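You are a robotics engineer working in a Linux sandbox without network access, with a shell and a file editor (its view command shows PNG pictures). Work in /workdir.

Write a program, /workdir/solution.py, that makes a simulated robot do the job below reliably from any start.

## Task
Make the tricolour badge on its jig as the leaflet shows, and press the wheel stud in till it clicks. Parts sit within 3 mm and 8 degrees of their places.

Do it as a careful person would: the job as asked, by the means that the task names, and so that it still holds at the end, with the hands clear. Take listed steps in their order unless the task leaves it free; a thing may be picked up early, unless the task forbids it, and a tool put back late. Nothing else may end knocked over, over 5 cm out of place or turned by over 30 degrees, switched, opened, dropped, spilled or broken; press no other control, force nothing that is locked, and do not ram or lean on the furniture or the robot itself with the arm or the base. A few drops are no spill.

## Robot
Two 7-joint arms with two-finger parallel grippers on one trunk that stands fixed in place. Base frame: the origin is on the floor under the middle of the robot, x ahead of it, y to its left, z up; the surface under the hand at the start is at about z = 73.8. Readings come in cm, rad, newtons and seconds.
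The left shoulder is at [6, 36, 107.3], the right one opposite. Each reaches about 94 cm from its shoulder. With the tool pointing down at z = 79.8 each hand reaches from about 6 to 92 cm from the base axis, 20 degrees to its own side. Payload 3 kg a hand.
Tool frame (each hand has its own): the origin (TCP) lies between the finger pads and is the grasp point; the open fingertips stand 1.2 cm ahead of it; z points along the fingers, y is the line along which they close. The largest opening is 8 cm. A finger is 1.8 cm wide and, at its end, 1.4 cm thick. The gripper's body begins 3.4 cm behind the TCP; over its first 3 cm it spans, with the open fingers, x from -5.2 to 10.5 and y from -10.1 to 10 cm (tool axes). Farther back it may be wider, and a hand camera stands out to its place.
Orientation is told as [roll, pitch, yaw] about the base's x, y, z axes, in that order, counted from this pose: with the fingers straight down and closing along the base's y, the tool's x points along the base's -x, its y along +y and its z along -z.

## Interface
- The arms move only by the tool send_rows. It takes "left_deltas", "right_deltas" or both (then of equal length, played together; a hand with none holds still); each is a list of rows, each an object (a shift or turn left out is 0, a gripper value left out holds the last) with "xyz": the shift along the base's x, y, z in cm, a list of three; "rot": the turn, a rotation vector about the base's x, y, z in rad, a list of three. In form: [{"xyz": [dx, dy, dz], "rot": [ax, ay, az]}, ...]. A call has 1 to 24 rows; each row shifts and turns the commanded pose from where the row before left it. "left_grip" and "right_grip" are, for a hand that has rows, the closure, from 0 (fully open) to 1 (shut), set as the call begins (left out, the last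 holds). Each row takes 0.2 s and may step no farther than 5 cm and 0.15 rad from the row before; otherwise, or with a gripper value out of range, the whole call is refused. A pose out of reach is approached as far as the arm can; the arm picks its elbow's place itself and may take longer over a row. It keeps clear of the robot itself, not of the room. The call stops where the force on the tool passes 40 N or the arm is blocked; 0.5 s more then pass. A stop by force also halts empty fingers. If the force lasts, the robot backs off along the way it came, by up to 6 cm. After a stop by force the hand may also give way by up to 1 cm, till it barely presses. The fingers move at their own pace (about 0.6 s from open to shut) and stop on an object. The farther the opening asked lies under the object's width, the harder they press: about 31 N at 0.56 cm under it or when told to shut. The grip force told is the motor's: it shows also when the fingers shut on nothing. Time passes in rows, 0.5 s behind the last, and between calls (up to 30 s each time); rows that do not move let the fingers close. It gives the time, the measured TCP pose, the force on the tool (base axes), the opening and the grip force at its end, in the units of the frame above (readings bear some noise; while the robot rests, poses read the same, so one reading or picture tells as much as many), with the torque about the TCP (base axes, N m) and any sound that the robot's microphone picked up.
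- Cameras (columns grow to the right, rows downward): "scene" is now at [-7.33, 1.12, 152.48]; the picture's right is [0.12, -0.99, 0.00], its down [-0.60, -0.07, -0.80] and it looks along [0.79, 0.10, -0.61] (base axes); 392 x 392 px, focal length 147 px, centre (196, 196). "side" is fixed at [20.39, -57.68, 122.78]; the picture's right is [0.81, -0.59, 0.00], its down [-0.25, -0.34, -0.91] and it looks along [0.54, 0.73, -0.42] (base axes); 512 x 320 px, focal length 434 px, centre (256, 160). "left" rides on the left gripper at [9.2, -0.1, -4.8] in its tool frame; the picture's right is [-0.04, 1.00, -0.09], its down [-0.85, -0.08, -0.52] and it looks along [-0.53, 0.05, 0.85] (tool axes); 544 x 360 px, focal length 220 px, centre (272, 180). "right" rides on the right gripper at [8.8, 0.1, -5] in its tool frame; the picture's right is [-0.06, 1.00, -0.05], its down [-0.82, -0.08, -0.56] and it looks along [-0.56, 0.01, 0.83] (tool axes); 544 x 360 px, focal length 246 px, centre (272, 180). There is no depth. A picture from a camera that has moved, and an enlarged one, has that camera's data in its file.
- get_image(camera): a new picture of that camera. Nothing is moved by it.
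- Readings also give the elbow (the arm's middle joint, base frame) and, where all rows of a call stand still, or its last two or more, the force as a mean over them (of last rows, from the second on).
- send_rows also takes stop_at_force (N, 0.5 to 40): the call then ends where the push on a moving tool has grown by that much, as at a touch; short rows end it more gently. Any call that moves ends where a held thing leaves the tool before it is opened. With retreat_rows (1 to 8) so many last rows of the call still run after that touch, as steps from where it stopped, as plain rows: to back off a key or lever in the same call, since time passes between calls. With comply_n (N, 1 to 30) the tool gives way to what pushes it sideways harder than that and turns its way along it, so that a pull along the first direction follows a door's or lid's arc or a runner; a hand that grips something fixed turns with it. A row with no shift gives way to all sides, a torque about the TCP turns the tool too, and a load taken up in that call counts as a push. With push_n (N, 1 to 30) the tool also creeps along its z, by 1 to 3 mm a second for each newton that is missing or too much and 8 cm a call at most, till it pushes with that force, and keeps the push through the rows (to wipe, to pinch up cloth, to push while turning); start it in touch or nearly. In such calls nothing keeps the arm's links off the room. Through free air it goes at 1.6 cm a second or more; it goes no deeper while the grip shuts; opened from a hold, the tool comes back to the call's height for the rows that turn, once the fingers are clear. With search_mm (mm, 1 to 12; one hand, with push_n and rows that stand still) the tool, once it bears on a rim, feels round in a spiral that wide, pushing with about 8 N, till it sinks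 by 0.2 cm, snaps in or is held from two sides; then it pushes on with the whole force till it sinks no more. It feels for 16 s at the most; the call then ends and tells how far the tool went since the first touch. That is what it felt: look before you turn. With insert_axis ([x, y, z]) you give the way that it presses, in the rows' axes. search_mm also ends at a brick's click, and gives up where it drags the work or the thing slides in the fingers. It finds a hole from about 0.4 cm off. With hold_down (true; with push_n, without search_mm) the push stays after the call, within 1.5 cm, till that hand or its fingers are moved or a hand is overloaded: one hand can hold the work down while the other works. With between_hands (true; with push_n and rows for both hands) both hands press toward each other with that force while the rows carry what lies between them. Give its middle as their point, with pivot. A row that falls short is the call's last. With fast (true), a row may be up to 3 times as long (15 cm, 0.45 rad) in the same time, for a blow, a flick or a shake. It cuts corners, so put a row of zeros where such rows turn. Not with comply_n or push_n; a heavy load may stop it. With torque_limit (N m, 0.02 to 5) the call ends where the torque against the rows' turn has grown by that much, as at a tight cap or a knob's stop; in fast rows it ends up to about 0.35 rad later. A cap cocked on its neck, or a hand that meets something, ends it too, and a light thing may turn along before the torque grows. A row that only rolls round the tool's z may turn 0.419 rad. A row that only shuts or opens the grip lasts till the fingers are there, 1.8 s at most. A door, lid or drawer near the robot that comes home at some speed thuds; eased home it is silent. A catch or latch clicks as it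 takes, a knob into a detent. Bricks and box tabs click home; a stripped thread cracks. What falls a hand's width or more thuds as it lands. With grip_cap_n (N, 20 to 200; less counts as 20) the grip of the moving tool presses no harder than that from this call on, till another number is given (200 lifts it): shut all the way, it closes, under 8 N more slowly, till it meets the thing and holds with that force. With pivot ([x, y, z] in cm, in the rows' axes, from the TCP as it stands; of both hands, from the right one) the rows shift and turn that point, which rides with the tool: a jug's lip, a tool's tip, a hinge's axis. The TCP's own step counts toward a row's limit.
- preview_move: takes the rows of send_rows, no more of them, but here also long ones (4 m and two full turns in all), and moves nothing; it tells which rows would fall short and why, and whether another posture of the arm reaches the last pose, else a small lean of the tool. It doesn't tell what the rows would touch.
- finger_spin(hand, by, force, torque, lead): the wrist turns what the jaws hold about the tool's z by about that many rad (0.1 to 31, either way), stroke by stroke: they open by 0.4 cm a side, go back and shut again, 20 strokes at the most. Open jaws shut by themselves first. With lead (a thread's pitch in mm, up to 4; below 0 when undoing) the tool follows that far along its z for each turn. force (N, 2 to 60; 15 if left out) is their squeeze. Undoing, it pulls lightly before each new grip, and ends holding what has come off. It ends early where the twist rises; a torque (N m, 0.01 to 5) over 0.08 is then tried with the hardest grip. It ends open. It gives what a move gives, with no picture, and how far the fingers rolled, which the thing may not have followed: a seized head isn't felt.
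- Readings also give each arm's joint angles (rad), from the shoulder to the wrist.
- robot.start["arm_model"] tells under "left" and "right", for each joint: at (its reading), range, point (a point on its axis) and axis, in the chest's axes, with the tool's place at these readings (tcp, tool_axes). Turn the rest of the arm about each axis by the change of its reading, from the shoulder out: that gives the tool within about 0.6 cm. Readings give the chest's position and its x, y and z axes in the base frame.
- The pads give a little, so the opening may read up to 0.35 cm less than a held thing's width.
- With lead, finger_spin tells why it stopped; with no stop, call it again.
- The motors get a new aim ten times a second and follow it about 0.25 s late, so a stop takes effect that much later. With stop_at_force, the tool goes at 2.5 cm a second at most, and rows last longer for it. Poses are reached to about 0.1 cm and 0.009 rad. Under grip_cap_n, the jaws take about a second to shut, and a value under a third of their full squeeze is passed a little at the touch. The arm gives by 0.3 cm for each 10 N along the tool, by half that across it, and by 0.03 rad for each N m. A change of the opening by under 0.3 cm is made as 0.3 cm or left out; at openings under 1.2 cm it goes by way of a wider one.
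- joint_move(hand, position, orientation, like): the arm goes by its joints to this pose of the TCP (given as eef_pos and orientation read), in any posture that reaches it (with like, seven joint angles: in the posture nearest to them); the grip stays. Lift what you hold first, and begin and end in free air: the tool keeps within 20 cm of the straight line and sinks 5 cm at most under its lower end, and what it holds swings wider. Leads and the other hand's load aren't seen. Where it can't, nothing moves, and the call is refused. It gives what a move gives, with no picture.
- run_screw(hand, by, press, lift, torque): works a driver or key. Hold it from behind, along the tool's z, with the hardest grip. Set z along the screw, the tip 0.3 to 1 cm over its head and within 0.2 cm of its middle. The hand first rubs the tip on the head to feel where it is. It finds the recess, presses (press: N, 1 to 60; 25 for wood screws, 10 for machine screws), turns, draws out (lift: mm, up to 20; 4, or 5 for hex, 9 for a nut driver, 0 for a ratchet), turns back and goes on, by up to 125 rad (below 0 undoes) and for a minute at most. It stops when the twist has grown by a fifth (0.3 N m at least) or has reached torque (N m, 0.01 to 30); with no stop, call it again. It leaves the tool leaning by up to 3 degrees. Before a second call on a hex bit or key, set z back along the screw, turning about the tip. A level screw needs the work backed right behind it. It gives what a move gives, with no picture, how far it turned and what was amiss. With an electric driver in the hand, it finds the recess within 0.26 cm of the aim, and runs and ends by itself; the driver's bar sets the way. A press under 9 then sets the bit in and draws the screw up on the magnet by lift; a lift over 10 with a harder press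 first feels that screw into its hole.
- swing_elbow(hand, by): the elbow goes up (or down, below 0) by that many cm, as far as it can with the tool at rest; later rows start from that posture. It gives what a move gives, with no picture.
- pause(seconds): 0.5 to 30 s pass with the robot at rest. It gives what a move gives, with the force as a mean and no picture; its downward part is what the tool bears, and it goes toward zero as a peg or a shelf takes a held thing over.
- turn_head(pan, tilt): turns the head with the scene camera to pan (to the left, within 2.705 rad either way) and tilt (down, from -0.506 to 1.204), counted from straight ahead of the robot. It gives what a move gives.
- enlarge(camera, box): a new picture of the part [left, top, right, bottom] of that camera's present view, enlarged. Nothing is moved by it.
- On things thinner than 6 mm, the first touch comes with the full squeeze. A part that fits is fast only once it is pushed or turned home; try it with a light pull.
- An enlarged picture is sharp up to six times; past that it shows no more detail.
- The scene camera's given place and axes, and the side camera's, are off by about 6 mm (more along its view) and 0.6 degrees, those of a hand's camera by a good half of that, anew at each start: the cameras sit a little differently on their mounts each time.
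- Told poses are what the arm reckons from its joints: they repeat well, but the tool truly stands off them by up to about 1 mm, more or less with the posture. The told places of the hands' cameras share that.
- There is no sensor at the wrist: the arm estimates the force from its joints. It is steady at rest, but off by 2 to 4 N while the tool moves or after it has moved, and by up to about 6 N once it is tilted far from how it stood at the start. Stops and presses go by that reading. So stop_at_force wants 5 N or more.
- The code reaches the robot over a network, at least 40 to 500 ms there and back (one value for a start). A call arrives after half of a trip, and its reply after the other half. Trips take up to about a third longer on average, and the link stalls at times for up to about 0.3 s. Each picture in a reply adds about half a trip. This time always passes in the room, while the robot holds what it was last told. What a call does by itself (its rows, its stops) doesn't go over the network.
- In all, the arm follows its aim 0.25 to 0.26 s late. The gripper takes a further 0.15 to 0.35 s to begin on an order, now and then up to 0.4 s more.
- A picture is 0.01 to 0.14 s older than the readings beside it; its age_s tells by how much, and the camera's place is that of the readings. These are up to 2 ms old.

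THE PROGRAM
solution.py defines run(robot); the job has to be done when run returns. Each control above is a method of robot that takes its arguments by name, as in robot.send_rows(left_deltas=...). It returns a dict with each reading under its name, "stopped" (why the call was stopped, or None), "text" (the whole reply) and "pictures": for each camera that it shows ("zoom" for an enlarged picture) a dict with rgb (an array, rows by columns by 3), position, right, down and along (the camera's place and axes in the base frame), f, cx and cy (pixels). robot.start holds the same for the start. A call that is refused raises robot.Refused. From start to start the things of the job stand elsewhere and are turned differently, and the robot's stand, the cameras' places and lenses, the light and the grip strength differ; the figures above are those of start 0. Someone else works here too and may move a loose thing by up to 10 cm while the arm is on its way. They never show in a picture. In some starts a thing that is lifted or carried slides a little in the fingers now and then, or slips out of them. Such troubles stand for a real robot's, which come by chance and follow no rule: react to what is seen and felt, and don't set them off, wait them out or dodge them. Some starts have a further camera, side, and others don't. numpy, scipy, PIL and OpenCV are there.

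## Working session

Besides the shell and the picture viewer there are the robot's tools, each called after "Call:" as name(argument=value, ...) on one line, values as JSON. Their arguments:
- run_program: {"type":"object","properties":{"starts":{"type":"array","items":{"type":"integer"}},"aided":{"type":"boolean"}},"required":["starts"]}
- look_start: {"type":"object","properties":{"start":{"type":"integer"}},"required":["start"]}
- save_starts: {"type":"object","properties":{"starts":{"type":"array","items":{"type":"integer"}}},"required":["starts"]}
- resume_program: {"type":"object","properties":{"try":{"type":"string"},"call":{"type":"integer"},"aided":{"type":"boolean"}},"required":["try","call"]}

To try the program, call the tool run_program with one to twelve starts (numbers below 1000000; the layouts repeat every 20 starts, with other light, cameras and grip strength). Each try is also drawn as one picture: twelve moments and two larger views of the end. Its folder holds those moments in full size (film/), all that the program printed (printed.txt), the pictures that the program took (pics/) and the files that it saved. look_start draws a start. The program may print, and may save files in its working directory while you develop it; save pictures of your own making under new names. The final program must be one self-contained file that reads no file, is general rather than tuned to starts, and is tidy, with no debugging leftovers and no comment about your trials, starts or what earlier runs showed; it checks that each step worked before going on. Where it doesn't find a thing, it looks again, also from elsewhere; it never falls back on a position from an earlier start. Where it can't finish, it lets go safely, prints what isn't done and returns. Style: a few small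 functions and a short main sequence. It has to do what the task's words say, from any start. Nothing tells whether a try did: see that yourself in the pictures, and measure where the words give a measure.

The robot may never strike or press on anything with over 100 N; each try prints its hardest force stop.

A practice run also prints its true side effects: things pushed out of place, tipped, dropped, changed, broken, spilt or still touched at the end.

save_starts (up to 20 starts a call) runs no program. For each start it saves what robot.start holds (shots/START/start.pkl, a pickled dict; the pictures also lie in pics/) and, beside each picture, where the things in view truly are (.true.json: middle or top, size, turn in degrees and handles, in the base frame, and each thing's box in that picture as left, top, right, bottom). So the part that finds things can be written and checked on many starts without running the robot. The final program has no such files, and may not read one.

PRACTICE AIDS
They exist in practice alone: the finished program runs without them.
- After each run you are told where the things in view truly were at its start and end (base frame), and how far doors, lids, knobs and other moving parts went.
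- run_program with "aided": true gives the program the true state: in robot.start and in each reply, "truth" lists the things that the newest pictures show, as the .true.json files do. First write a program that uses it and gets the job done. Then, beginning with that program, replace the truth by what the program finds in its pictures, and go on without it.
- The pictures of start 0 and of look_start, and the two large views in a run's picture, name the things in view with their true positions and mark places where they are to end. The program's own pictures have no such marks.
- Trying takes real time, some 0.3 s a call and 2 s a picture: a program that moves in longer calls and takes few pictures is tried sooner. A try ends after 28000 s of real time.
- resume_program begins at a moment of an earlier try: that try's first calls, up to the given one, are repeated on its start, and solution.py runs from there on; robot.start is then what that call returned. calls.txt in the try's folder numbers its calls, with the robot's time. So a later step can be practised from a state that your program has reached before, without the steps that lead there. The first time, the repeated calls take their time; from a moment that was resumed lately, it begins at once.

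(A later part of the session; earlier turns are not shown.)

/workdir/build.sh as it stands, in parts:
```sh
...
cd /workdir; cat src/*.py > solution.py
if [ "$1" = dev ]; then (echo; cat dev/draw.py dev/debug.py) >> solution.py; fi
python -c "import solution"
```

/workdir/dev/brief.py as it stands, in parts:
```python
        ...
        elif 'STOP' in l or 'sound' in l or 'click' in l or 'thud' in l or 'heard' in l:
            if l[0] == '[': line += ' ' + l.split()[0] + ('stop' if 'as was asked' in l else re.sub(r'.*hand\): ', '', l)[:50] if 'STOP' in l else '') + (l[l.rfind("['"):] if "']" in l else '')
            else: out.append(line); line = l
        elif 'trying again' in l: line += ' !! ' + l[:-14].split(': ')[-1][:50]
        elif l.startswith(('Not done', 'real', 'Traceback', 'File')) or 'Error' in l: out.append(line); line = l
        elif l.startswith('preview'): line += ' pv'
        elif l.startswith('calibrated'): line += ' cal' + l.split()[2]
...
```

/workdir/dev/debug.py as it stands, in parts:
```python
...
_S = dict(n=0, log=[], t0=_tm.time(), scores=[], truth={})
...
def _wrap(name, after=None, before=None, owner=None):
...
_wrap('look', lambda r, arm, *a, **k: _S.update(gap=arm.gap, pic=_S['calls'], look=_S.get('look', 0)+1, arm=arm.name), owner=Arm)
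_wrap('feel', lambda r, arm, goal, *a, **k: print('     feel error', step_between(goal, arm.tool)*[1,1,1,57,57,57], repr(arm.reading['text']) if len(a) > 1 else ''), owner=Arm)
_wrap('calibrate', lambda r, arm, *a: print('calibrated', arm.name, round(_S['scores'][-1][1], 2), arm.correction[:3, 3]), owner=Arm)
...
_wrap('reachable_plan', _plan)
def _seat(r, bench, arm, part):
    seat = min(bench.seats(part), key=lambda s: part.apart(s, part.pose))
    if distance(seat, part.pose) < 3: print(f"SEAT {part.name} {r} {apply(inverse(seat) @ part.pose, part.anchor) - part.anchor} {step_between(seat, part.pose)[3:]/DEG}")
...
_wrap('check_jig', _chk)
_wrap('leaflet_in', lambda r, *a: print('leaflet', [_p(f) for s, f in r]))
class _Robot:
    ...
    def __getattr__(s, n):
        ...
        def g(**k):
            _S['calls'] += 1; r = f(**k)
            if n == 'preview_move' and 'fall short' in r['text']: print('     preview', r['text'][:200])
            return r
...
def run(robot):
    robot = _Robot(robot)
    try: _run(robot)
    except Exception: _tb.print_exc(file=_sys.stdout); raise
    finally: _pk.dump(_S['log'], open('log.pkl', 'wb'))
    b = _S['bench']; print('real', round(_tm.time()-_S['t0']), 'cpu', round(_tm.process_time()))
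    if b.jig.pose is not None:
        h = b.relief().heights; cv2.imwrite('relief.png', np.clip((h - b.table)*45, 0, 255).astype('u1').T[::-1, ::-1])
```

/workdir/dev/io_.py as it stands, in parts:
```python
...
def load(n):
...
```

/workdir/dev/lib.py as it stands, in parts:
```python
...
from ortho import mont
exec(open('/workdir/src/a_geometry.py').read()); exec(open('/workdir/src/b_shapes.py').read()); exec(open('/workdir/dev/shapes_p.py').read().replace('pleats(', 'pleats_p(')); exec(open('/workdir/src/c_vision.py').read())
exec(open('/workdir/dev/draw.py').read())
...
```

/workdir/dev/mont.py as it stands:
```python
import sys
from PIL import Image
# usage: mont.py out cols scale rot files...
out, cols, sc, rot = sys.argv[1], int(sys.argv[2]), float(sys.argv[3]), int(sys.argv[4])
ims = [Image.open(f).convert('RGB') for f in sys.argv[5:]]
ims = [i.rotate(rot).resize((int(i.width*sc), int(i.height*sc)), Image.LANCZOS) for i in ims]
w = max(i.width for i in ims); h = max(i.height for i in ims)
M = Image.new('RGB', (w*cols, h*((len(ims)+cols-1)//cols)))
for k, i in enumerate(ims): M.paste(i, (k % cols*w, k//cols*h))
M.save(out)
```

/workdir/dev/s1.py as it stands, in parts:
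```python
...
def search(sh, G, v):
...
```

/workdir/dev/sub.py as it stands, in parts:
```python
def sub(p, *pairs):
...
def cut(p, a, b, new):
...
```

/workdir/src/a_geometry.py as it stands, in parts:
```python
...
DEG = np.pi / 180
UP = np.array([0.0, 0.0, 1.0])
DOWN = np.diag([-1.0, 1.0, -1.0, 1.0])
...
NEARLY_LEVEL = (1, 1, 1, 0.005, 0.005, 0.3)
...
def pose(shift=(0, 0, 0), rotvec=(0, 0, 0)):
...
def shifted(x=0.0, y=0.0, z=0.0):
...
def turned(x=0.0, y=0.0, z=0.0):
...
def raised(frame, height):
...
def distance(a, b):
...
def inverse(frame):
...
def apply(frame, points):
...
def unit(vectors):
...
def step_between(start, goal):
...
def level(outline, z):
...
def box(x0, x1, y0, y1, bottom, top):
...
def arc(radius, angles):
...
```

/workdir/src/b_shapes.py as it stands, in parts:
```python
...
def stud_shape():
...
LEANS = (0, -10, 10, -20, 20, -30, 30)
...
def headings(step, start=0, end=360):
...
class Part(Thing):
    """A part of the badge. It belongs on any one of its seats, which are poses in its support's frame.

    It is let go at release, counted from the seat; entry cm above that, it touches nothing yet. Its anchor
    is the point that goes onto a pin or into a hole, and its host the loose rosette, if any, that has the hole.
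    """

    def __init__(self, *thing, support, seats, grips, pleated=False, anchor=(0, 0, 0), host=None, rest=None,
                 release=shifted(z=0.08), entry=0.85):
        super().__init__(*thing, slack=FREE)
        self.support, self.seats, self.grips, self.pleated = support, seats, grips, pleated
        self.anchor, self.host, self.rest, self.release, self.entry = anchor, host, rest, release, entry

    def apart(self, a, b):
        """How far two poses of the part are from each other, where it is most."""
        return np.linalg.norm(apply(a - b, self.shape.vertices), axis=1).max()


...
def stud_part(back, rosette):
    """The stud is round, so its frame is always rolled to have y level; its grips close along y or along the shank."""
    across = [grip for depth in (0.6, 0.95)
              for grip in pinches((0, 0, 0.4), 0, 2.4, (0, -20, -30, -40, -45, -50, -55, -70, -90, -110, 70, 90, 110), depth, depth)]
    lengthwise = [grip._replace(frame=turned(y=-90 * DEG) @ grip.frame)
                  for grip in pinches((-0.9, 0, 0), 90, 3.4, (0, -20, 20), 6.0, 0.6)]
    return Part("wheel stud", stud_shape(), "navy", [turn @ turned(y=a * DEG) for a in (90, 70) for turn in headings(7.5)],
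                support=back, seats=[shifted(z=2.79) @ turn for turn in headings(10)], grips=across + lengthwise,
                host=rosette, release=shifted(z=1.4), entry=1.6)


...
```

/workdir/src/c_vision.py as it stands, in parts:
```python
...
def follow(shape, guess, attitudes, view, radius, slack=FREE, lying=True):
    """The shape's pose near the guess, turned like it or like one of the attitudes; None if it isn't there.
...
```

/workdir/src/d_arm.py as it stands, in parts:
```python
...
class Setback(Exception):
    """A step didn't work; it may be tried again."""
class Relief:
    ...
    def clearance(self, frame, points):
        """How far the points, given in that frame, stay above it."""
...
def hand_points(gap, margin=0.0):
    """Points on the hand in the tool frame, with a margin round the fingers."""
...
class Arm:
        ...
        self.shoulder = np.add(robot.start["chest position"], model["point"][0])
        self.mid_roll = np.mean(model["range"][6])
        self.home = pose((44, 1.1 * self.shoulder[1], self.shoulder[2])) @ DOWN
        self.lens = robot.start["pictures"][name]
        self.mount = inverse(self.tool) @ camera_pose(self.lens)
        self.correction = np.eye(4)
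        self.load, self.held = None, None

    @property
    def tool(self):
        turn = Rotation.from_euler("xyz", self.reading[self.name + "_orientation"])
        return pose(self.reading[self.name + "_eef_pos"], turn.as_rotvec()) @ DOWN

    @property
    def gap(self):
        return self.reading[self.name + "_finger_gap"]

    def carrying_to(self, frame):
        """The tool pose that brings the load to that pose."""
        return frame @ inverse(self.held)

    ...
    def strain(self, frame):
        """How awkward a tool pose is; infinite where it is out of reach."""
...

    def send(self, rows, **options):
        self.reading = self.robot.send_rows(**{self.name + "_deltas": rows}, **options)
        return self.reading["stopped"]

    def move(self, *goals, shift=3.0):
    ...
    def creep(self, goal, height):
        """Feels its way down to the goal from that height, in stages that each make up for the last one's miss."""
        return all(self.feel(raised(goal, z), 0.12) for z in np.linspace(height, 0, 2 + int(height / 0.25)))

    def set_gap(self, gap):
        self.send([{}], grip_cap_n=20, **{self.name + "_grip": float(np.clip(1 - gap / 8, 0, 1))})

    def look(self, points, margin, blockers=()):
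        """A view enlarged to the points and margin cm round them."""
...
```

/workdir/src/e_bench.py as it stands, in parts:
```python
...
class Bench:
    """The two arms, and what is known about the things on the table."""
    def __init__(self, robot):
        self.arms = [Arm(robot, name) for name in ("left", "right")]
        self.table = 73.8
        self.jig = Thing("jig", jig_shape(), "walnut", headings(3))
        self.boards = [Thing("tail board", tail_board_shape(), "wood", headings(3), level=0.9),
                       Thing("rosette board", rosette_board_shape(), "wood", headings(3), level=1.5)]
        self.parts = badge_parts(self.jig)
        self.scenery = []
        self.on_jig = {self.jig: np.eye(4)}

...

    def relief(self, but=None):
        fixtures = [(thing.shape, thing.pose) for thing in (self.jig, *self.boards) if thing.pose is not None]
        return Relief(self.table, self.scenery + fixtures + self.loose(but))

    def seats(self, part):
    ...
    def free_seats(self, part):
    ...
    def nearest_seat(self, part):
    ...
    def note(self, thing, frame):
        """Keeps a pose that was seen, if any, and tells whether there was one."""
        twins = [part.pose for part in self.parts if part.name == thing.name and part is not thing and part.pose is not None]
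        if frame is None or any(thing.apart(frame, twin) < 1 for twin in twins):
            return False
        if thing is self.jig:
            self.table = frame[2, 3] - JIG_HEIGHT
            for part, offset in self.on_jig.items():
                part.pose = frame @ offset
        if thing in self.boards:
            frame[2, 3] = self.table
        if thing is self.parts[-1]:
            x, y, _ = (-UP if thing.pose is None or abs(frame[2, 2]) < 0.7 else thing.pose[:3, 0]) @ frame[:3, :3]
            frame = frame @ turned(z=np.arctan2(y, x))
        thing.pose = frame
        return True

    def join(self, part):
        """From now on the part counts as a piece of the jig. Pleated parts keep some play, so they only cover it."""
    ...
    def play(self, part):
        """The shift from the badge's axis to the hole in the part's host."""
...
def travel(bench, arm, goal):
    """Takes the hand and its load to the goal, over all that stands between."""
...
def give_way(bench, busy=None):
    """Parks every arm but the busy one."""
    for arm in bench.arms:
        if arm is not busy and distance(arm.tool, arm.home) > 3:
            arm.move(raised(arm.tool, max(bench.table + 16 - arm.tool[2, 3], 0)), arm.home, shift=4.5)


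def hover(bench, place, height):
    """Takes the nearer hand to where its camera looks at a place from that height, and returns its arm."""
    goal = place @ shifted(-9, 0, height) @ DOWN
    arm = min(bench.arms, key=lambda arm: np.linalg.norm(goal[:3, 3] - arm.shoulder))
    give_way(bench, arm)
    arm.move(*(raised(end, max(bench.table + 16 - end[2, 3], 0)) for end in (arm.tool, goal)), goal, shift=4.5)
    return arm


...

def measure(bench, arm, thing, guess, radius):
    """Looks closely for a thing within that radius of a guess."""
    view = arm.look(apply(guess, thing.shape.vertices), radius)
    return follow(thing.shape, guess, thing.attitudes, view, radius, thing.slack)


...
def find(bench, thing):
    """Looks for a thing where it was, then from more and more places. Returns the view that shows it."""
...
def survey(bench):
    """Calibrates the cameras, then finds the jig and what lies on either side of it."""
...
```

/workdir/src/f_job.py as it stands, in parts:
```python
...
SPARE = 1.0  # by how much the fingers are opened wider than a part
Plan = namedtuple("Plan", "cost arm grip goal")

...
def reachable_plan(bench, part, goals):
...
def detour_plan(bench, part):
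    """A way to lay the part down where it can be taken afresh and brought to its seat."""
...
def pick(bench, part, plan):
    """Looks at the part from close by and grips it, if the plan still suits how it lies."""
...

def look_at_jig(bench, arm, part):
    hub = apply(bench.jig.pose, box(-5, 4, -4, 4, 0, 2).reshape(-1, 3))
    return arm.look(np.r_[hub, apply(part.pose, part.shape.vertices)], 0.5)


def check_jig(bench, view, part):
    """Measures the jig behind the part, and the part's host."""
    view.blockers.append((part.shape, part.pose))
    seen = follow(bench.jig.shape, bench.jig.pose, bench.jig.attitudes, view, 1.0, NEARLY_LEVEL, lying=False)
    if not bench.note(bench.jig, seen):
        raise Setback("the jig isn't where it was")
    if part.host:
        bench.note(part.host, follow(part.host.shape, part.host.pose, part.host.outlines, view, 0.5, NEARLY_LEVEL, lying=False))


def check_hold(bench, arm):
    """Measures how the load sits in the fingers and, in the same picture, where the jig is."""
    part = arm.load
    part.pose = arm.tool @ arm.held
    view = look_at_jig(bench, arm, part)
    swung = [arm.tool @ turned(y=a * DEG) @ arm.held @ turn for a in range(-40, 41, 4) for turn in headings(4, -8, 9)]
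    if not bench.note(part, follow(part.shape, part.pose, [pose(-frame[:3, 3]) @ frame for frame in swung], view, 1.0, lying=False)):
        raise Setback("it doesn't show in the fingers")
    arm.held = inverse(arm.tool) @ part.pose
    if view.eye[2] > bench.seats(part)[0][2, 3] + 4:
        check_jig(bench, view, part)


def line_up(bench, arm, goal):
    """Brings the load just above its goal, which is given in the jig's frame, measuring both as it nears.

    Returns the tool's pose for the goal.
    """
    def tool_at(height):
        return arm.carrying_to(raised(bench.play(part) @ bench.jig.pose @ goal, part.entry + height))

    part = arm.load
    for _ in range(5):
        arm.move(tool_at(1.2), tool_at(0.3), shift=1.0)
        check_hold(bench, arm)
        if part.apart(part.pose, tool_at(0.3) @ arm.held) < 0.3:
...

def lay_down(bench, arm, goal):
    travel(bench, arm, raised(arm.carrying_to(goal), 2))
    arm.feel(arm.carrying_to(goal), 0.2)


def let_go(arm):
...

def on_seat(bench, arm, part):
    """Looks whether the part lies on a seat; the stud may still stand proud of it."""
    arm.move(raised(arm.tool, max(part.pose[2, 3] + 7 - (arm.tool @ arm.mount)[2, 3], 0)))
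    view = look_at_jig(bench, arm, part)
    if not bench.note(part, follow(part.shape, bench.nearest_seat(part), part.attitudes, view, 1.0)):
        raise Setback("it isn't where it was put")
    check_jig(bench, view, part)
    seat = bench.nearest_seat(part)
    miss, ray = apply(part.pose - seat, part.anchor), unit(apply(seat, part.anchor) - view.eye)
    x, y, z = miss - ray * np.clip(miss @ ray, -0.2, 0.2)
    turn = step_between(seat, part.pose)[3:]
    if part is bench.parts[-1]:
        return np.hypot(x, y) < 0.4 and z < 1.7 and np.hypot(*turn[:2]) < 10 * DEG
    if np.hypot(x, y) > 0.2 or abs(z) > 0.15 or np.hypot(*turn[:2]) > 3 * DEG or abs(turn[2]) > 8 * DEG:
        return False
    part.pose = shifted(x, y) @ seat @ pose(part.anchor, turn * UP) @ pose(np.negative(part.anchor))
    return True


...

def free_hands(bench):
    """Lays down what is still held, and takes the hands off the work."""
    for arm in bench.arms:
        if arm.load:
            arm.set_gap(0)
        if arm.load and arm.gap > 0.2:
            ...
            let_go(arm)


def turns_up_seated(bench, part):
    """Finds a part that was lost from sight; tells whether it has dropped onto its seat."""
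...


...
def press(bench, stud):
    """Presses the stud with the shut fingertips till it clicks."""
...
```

View /tmp/m.png

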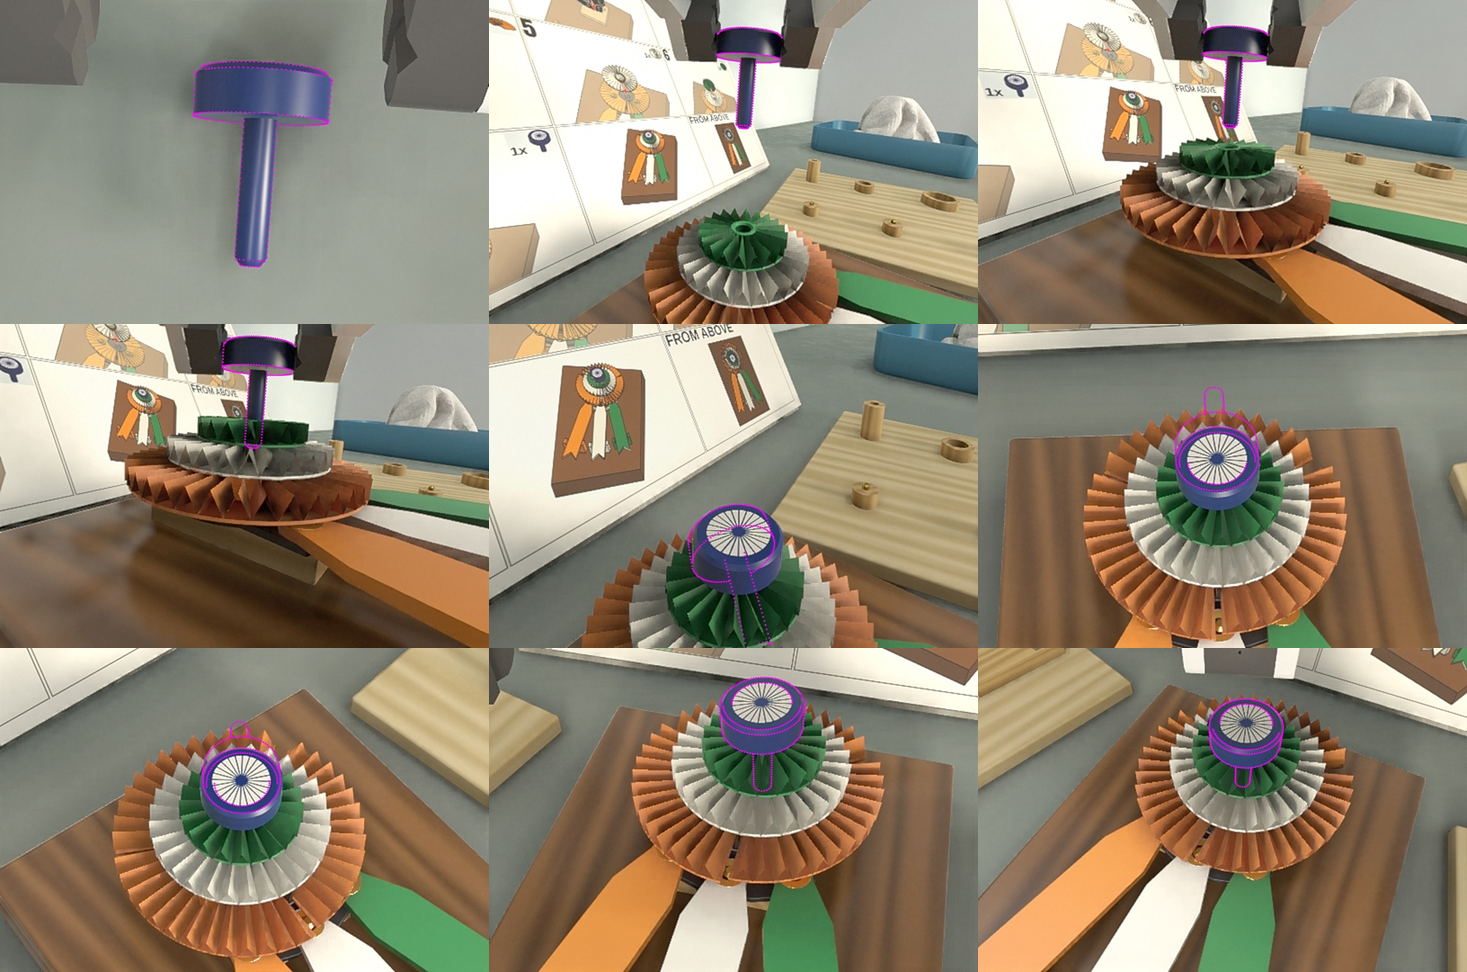

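```bash
cd /workdir && d=runs/011_start22; grep -A62 "#088" $d/printed.txt | cut -c1-150 | grep -v "t=.*stop_at" | sed 's/  */ /g'; python dev/mont.py /tmp/m.png 3 0.6 0 $d/o088.jpg $d/o096.jpg $d/o097.jpg $d/o103.jpg $d/o109.jpg $d/o115.jpg
```

```text
 #088 move_part/on_seat large rosette: [0.62] [75.81 -1.14 78.33] tilt 0.0 yaw 7.8 d [-0.05 -0.1 0.05]
 #089 on_seat/check_jig jig: [0.6] [75.86 -0.99 76.89] tilt 0.3 yaw -5.7 d [ 0.01 -0. -0. ]
 rel [-0.05 -0.1 0.05] [-0.24 -0.14 0.79] 
SEAT large rosette True [-0.02 -0.03 0. ] [ 0. -0. 0.79]
PLAN [215] small rosette right cost 0.80 grip [-0.1 -0.18 1.33] w 3.7 c 0.80 pick [ 73.87 -26.43 76.75 0.14 -0.1 0.93] place [75.76 -1.22 80.
 [217] t=285.0 right 1 rows {'grip_cap_n': 20, 'right_grip': 0.4125} -> [ 73.83 -26.4 81.8 ] F [0.4, 0.2, 0.3] gap 4.69 
 #090 move_part/pick small rosette: [0.67] [ 73.85 -26.15 75.27] tilt 0.0 yaw -6.1 d [-0.13 0.12 -0.15]
 feel error [ 0.04 -0. -0.02 -0. 0.15 0. ] 
 [221] t=289.9 right 1 rows {'grip_cap_n': 20, 'right_grip': 1.0} -> [ 73.77 -26.32 76.59] F [-1.8, -0.6, 0.8] gap 3.66 
 #091 insert/check_hold small rosette: [0.48 0.48] [75.92 -0.99 81.39] tilt 1.0 yaw -6.1 d [ 0.03 0.06 -0.16]
 #092 check_hold/check_jig jig: [0.55] [75.81 -1.02 76.84] tilt 0.4 yaw -5.5 d [-0.05 -0.02 -0.05]
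 #093 check_hold/check_jig large rosette: [0.57] [75.79 -1.17 78.25] tilt 0.3 yaw 7.8 d [-0.02 -0.07 0.02]
 rel [0.07 0.11 2.45] [ 0.23 -0.91 -0.4 ] [-0.03 -0.11 1.41]
 #094 line_up/check_hold small rosette: [0.51] [75.87 -1.15 80.16] tilt 0.3 yaw -5.9 d [0.04 0.03 0.09]
 #095 check_hold/check_jig jig: [0.57] [75.88 -0.99 76.89] tilt 0.2 yaw -5.5 d [0.07 0.02 0.05]
 #096 check_hold/check_jig large rosette: [0.52] [75.83 -1.14 78.31] tilt 0.1 yaw 7.9 d [-0.04 -0.07 0.03]
 rel [-0.02 -0.1 1.19] [ 0.16 -0.12 -0.14] [-0.06 -0.11 1.42]
 feel error [ 0.03 -0.01 0. 0.16 -0.12 0.32] 
 feel error [ 0.04 0. 0.01 0.16 -0.12 -0.14] 
 feel error [-0.07 0.01 0.04 -0.3 0.41 -0.11] 
 feel error [ 0.02 -0.01 0.06 0.22 -0.23 0.36] 
 feel error [ 0.03 0.02 0.21 -0.11 -0. -0.03] 
 #097 insert/check_hold small rosette: [0.49 0.49] [75.84 -1.13 79.3 ] tilt 0.2 yaw -5.7 d [-0.03 0.01 0.03]
 #098 check_hold/check_jig jig: [0.56] [75.86 -1. 76.89] tilt 0.2 yaw -5.4 d [-0.01 -0. 0.01]
 #099 check_hold/check_jig large rosette: [0.59] [75.79 -1.19 78.31] tilt 0.1 yaw 7.9 d [-0.08 -0.12 0.02]
 rel [-0.03 -0.08 0.31] [-0.12 0.07 -0.02] [-0.09 -0.15 1.41]
 #100 line_up/check_hold small rosette: [0.52] [75.62 -1.33 80. ] tilt 0.3 yaw -5.8 d [-0.04 -0. 0.01]
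 #101 check_hold/check_jig jig: [0.56] [75.82 -0.98 76.88] tilt 0.2 yaw -5.4 d [-0.04 0.02 -0.01]
 #102 check_hold/check_jig large rosette: [0.54] [75.7 -1.19 78.3 ] tilt 0.2 yaw 8.5 d [-0.12 -0.13 0.03]
 rel [-0.2 -0.32 1.03] [-0.28 0.17 -0.17] [-0.13 -0.16 1.42]
 feel error [-0.06 -0.05 -0.03 0.25 0.21 -0.23] 
 feel error [ 0.05 0.07 -0.05 0.09 -0.3 -0.08] 
 feel error [-0.02 0.01 0.02 -0.28 0.17 0.34] 
 feel error [ 0.09 -0. 0.18 0.41 -0.05 -0.13] 
 feel error [ 0.05 0.1 0.32 0.02 -0.39 -0.16] 
 #103 insert/check_hold small rosette: [0.47 0.47] [75.75 -1.17 79.33] tilt 0.3 yaw -5.7 d [ 0.05 0.02 -0.04]
 #104 check_hold/check_jig jig: [0.54] [75.83 -0.97 76.88] tilt 0.2 yaw -5.4 d [0.01 0.01 0. ]
 #105 check_hold/check_jig large rosette: [0.59] [75.71 -1.19 78.29] tilt 0.1 yaw 8.4 d [-0.12 -0.15 0.02]
 rel [-0.09 -0.16 0.36] [-0.03 -0.43 -0.12] [-0.13 -0.18 1.41]
 #106 line_up/check_hold small rosette: [0.51] [75.65 -1.3 79.77] tilt 0.5 yaw -5.3 d [-0.02 -0.03 0.01]
 #107 check_hold/check_jig jig: [0.57] [75.83 -1. 76.89] tilt 0.2 yaw -5.4 d [ 0. -0.04 0.01]
 #108 check_hold/check_jig large rosette: [0.57] [75.67 -1.16 78.3 ] tilt 0.1 yaw 9.5 d [-0.17 -0.08 0.02]
 rel [-0.18 -0.26 0.79] [-0.12 0.44 0.32] [-0.18 -0.11 1.41]
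 #109 line_up/check_hold small rosette: [0.5] [75.75 -1.01 80.22] tilt 0.1 yaw -5.8 d [0.02 0.02 0.05]
 #110 check_hold/check_jig jig: [0.56] [75.86 -0.98 76.91] tilt 0.2 yaw -5.5 d [0.03 0.02 0.02]
 #111 check_hold/check_jig large rosette: [0.54] [75.68 -1.14 78.33] tilt 0.1 yaw 9.5 d [-0.19 -0.08 0.03]
 rel [-0.14 0.01 1.22] [-0.18 -0.15 -0.11] [-0.2 -0.11 1.42]
 feel error [-0. 0.06 -0. -0.18 -0.15 -0.11] 
 feel error [ 0.01 -0.06 -0.04 -0.18 -0.15 -0.11] 
```

View /tmp/m.png

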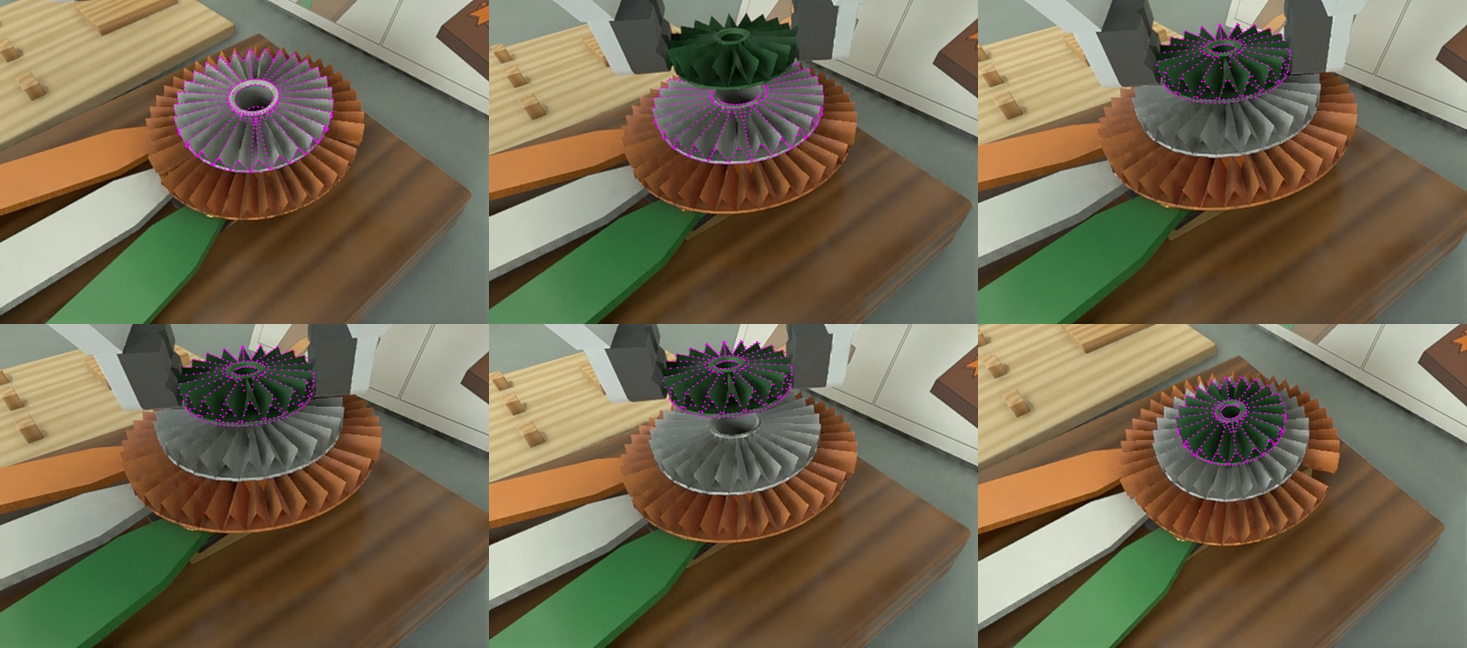

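```bash
cd /workdir && python - <<'EOF'
exec(open('dev/sub.py').read())
sub('src/b_shapes.py',
('''    It is let go at release, counted from the seat; entry cm above that, it touches nothing yet. Its anchor
    is the point that goes onto a pin or into a hole, and its host the loose rosette, if any, that has the hole.
''','''    It is let go at release, counted from the seat. Its anchor is the point that goes onto a pin or into a hole.
    Its host is the loose rosette, if any, that has the hole; once well in that, it goes onward cm farther.
'''),
('''host=None, rest=None,
                 release=shifted(z=0.08), entry=0.85):''','''host=None, onward=0.0,
                 rest=None, release=shifted(z=0.08)):'''),
('self.anchor, self.host, self.rest, self.release, self.entry = anchor, host, rest, release, entry','self.anchor, self.host, self.onward, self.rest, self.release = anchor, host, onward, rest, release'),
('''    return Part("wheel stud", stud_shape(), "navy", [turn @ turned(y=a * DEG) for a in (90, 70) for turn in headings(7.5)],
''','''    lying = [turn @ turned(y=a * DEG) for a in (90, 70) for turn in headings(7.5)]
    return Part("wheel stud", stud_shape(), "navy", lying + [np.eye(4), DOWN],
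'''),
('host=rosette, release=shifted(z=1.4), entry=1.6)','host=rosette, onward=1.65, release=shifted(z=0.3))'))
sub('src/d_arm.py',
('''    def send(self, rows, **options):
        self.reading = self.robot.send_rows(**{self.name + "_deltas": rows}, **options)
        return self.reading["stopped"]
''','''    def command(self, control, **arguments):
        """Runs a control that moves the arm, and returns why it was stopped, if it was."""
        try:
            self.reading = control(**arguments)
        except self.robot.Refused as refusal:
            raise Setback(refusal) from None
        return self.reading["stopped"]

    def send(self, rows, **options):
        return self.command(self.robot.send_rows, **{self.name + "_deltas": rows}, **options)
'''),
('2 + int(height / 0.25)))','2 + int(height / 0.3)))'),
('''    def set_gap(self, gap):''','''    def park(self, height):
        """Goes home by way of that height, and brings the elbow back upright."""
        self.move(raised(self.tool, max(height - self.tool[2, 3], 0)), self.home, shift=4.5)
        if abs(self.reading[self.name + "_elbow"][1] - self.shoulder[1]) > 10:
            self.command(self.robot.joint_move, hand=self.name, position=self.home[:3, 3].tolist(), orientation=[0, 0, 0],
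                         like=[0, -0.5, 0, 2.6, 0, 1.1, 0])

    def set_gap(self, gap):'''),
('''    def carrying_to(self, frame):''','''    @property
    def push(self):
        return self.reading[self.name + "_ft_force"][2]

    def carrying_to(self, frame):'''))
sub('src/e_bench.py',
('''            arm.move(raised(arm.tool, max(bench.table + 16 - arm.tool[2, 3], 0)), arm.home, shift=4.5)''','''            arm.park(bench.table + 16)'''),
('''        if thing in self.boards:
''','''        elif thing in self.on_jig:
            self.on_jig[thing] = inverse(self.jig.pose) @ frame
        elif thing in self.boards:
'''),
('''        if thing is self.parts[-1]:
''','''        elif thing is self.stud:
'''),
('''        self.scenery = []
''','''        self.stud = self.parts[-1]
        self.scenery = []
'''),
('''    view = arm.look(apply(guess, thing.shape.vertices), radius)
''','''    view = arm.look(apply(guess, thing.shape.vertices), radius, bench.in_front_of(thing))
'''),
('''    def relief(self, but=None):''','''    def in_front_of(self, thing):
        return [] if thing is self.jig else [(self.jig.shape, raised(self.jig.pose, -0.15))]

    def relief(self, but=None):'''))
cut('src/e_bench.py','def hover(','def measure(','''def handier(bench, goal):
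    return min(bench.arms, key=lambda arm: min(arm.strain(goal), 9) + distance(arm.tool, goal) / 30)


def look_out(bench, focus, yaw=0.0):
    """A wide view of a place on the table, and the arm that takes it."""
    place = pose((*focus[:2], bench.table), (0, 0, yaw))
    goal = place @ shifted(-9, 0, 26) @ DOWN
    arm = min(bench.arms, key=lambda arm: distance(arm.home, goal))
    give_way(bench, arm)
    arm.move(raised(arm.tool, max(bench.table + 16 - arm.tool[2, 3], 0)), goal, shift=4.5)
    return arm, arm.look(apply(place, level(arc(24, np.arange(8) * 45 * DEG), 0)), 0, bench.scenery)


''')
cut('src/f_job.py','def look_at_jig(','def lay_down(','''def look_at_jig(bench, arm, part):
    hub = apply(bench.jig.pose, box(-5.5, 4.5, -4.5, 4.5, 0, 2).reshape(-1, 3))
    return arm.look(np.r_[hub, apply(part.pose, part.shape.vertices)], 0.5, bench.in_front_of(part))


def check_jig(bench, view, part):
    """Measures the jig behind the part, and the part's host. A camera that looks nearly level goes by the host alone."""
    jig, host = bench.jig, part.host
    view.blockers[1:] = [(part.shape, part.pose)]
    hole = host and follow(host.shape, host.pose, host.outlines, view, 0.6, NEARLY_LEVEL, lying=False)
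    if hole is not None and view.camera[2, 2] > -0.4:
        seen = pose((hole - host.pose)[:3, 3]) @ jig.pose
    else:
        seen = follow(jig.shape, jig.pose, jig.attitudes, view, 1.0, NEARLY_LEVEL, lying=False)
    if not bench.note(jig, seen):
        raise Setback("the jig isn't where it was")
    if host:
        bench.note(host, hole)


def check_hold(bench, arm):
    """Measures how the load sits in the fingers and, in the same picture, where the jig is."""
    part = arm.load
    part.pose = arm.tool @ arm.held
    view = look_at_jig(bench, arm, part)
    swung = [arm.tool @ turned(y=a * DEG) @ arm.held @ turn for a in range(-40, 41, 4) for turn in headings(4, -8, 9)]
    if not bench.note(part, follow(part.shape, part.pose, [pose(-frame[:3, 3]) @ frame for frame in swung], view, 1.0, lying=False)):
        raise Setback("it doesn't show in the fingers")
    arm.held = inverse(arm.tool) @ part.pose
    if view.eye[2] > bench.seats(part)[0][2, 3] + 4:
        check_jig(bench, view, part)


def line_up(bench, arm, goal):
    """Brings the load above its goal, which is given in the jig's frame. Returns the tool's pose for that goal."""
    def tool_at(height):
        return arm.carrying_to(raised(bench.play(arm.load) @ bench.jig.pose @ goal, height))

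    for _ in range(5):
        arm.move(raised(arm.tool, max(tool_at(ENTRY)[2, 3] - arm.tool[2, 3], 0)), tool_at(ENTRY + 1.2), tool_at(ENTRY + 0.3), shift=1.0)
        check_hold(bench, arm)
        if arm.load.apart(arm.load.pose, tool_at(ENTRY + 0.3) @ arm.held) < 0.3:
            return tool_at(0)
    raise Setback("it keeps shifting")


def insert(bench, arm, release):
    """Lowers the load onto its pin or into its hole, trying a little beside it if it stays on the rim.

    Once it is in its host, it draws that to the badge's axis.
    """
    part, tool = arm.load, arm.carrying_to(raised(release, arm.load.onward))
    travel(bench, arm, raised(tool, max(2.5, 5.5 + bench.seats(part)[0][2, 3] - (tool @ arm.mount)[2, 3])))
    goal = inverse(bench.jig.pose) @ raised(release, part.onward)
    check_hold(bench, arm)
    for offset in 0.12 * np.array([(0, 0), (-1, 0), (1, 0), (0, 1), (0, -1), (-2, 0), (2, 0)]):
        tool = line_up(bench, arm, pose(offset @ unit((goal @ inverse(arm.held))[:3, :2].T * [1, 1, 0])) @ goal)
        arm.creep(tool, ENTRY)
        check_hold(bench, arm)
        if apply(part.pose - bench.jig.pose @ goal, part.anchor)[2] < 0.24:
            if part.host:
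                arm.creep(raised(inverse(bench.play(part)) @ tool, -part.onward), part.onward)
            return
    raise Setback("it doesn't go in")


''')
cut('src/f_job.py','def on_seat(','def free_hands(','''def on_seat(bench, part):
    """Looks whether the part lies on a seat; the stud may still stand proud of it by its catch."""
    if distance(part.pose, bench.nearest_seat(part)) > 2:
        return False
    viewpoint = bench.jig.pose @ shifted(-4, 0, 8.5) @ DOWN
    arm = handier(bench, viewpoint)
    travel(bench, arm, viewpoint)
    view = look_at_jig(bench, arm, part)
    if not bench.note(part, follow(part.shape, bench.nearest_seat(part), part.attitudes, view, 1.0)):
        raise Setback("it isn't where it was put")
    check_jig(bench, view, part)
    seat = bench.nearest_seat(part)
    miss, ray = apply(part.pose - seat, part.anchor), unit(apply(seat, part.anchor) - view.eye)
    x, y, z = miss - ray * np.clip(miss[2] / ray[2], -0.25, 0.25)
    turn = step_between(seat, part.pose)[3:]
    if part is bench.stud:
        return np.hypot(x, y) < 0.3 and z < 0.2 and np.hypot(*turn[:2]) < 6 * DEG
    if np.hypot(x, y) > 0.25 or abs(z) > 0.12 or np.hypot(*turn[:2]) > 4 * DEG or abs(turn[2]) > 7 * DEG:
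        return False
    part.pose = shifted(x, y) @ seat @ pose(part.anchor, turn * UP) @ pose(np.negative(part.anchor))
    return True


def move_part(bench, part):
    """Takes a part to its seat, or else to a spot from which that can be done."""
    direct = reachable_plan(bench, part, [seat @ part.release for seat in bench.free_seats(part)])
    plan = direct or detour_plan(bench, part)
    if not plan:
        raise Setback("no hand can get at it")
    if pick(bench, part, plan):
        (insert if direct else lay_down)(bench, plan.arm, plan.goal)
        let_go(plan.arm)


''')
cut('src/f_job.py','def turns_up_seated(',None,'''def press(bench):
    """Presses the stud with the shut fingertips, harder and harder. Tells whether it clicked."""
    relief = bench.relief(bench.stud)
    tools = [pose(apply(bench.stud.pose, (0, 0, 0.8))) @ turn @ DOWN @ turned(y=lean * DEG) @ shifted(z=-1.2)
             for lean in LEANS[:3] for turn in headings(30)]
    arm, tool = min(itertools.product(bench.arms, tools), key=lambda option: option[0].strain(option[1])
                    + 100 * option[1][2, 2] + 100 * (relief.clearance(option[1], hand_points(0)) < 0.5))
    travel(bench, arm, raised(tool, 3))
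    arm.set_gap(0)
    arm.move(raised(tool, 0.3), shift=1.0)
    free, heard = arm.push, ""
    for _ in range(20):
        clicked = "snap" in heard or "click" in heard
        if clicked or arm.push - free > 32:
            break
        arm.move(raised(arm.tool, -0.2), shift=0.1)
        heard = arm.reading["text"].partition("heard")[2]
    arm.move(raised(arm.tool, 4), shift=0.6)
    return clicked


def install(bench, part):
    """Gets the part onto its seat, and the stud home as well, looking afresh after each setback."""
    lost = part.pose is None
    for _ in range(16):
        try:
            if lost:
                free_hands(bench)
                find(bench, bench.jig)
                find(bench, part)
                lost = False
            if not on_seat(bench, part):
                move_part(bench, part)
            elif part is not bench.stud or press(bench):
                return
        except Setback as setback:
            print(f"{part.name}: {setback}; trying again")
            lost = True
    raise Setback(f"the {part.name} isn't in its place")


def run(robot):
    bench = Bench(robot)
    try:
        survey(bench)
        for part in bench.parts:
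            install(bench, part)
            bench.join(part)
        print("The badge is made and its stud has clicked in.")
    except Setback as setback:
        print(f"Not done: {setback}.")
    free_hands(bench)
    give_way(bench)
''')
sub('src/f_job.py', ('Plan = namedtuple','ENTRY = 0.85  # how far above its goal a part touches nothing yet\nPlan = namedtuple'))
sub('dev/debug.py', ('def _seat(r, bench, arm, part):','def _seat(r, bench, part):'), (", repr(arm.reading['text']) if len(a) > 1 else ''", ""),
("_wrap('leaflet_in'", "_wrap('press', lambda r, *a: print('PRESS', r))\n_wrap('leaflet_in'"),
("            if n == 'preview_move'", "            if n == 'joint_move': print('     joint_move', r['time'], r[k['hand']+'_joint angles'], r['stopped'])\n            if n == 'preview_move'"),
("    b = _S['bench']; print('real'", "    print((' '*150+'\\n')*22, end='')\n    b = _S['bench']; print('real'"))
sub('dev/brief.py', ("l.startswith(('Not done', 'real',", "l.startswith(('Not done', 'The badge', 'real',"), ("        elif l.startswith('preview')", "        elif l.startswith('PRESS'): line += ' ' + l\n        elif l.startswith('joint_move'): line += ' jm'\n        elif l.startswith('preview')"),
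("line += ' ' + l.split()[0] +", "line += ' ' + l.split()[0] + (re.search(r'F [^]]*]', l)[0] if 'heard' in l else '') +"))
EOF
./build.sh dev; cat dev/t4.py
```

```text
exec(open('/workdir/dev/replay.py').read())
import json, types
for s in range(20):
    robot = types.SimpleNamespace(start=pickle.load(open(f'/workdir/shots/{s}/start.pkl', 'rb')))
    T = {t['name']: t for f in glob.glob(f'/workdir/shots/{s}/pics/*.true.json') for d in [json.load(open(f))] for t in (d if isinstance(d, list) else d['things'])}
    b = Bench(robot); j = T['badge jig']
    b.note(b.jig, pose(j['centre'], (0, 0, (j['yaw']+90)*DEG)) @ shifted(5.2, 0, 1.35)); out = []
    for p in b.parts:
        seats = b.free_seats(p)[:1] if p.name == 'fan' else b.free_seats(p)
        out.append([min(a.strain(st @ p.release @ g.frame)+g.cost for g in p.grips for st in seats[::3] if 'stud' not in p.name or .6 < -g.frame[2, 2] < .72 and g.width < 3) for a in b.arms])
        p.pose = seats[0]; b.on_jig[p] = inverse(b.jig.pose) @ p.pose
    print(s, b.jig.pose[:2, 3].round(), ' '.join(f'{l:.1f}/{r:.1f}' for l, r in out))
```

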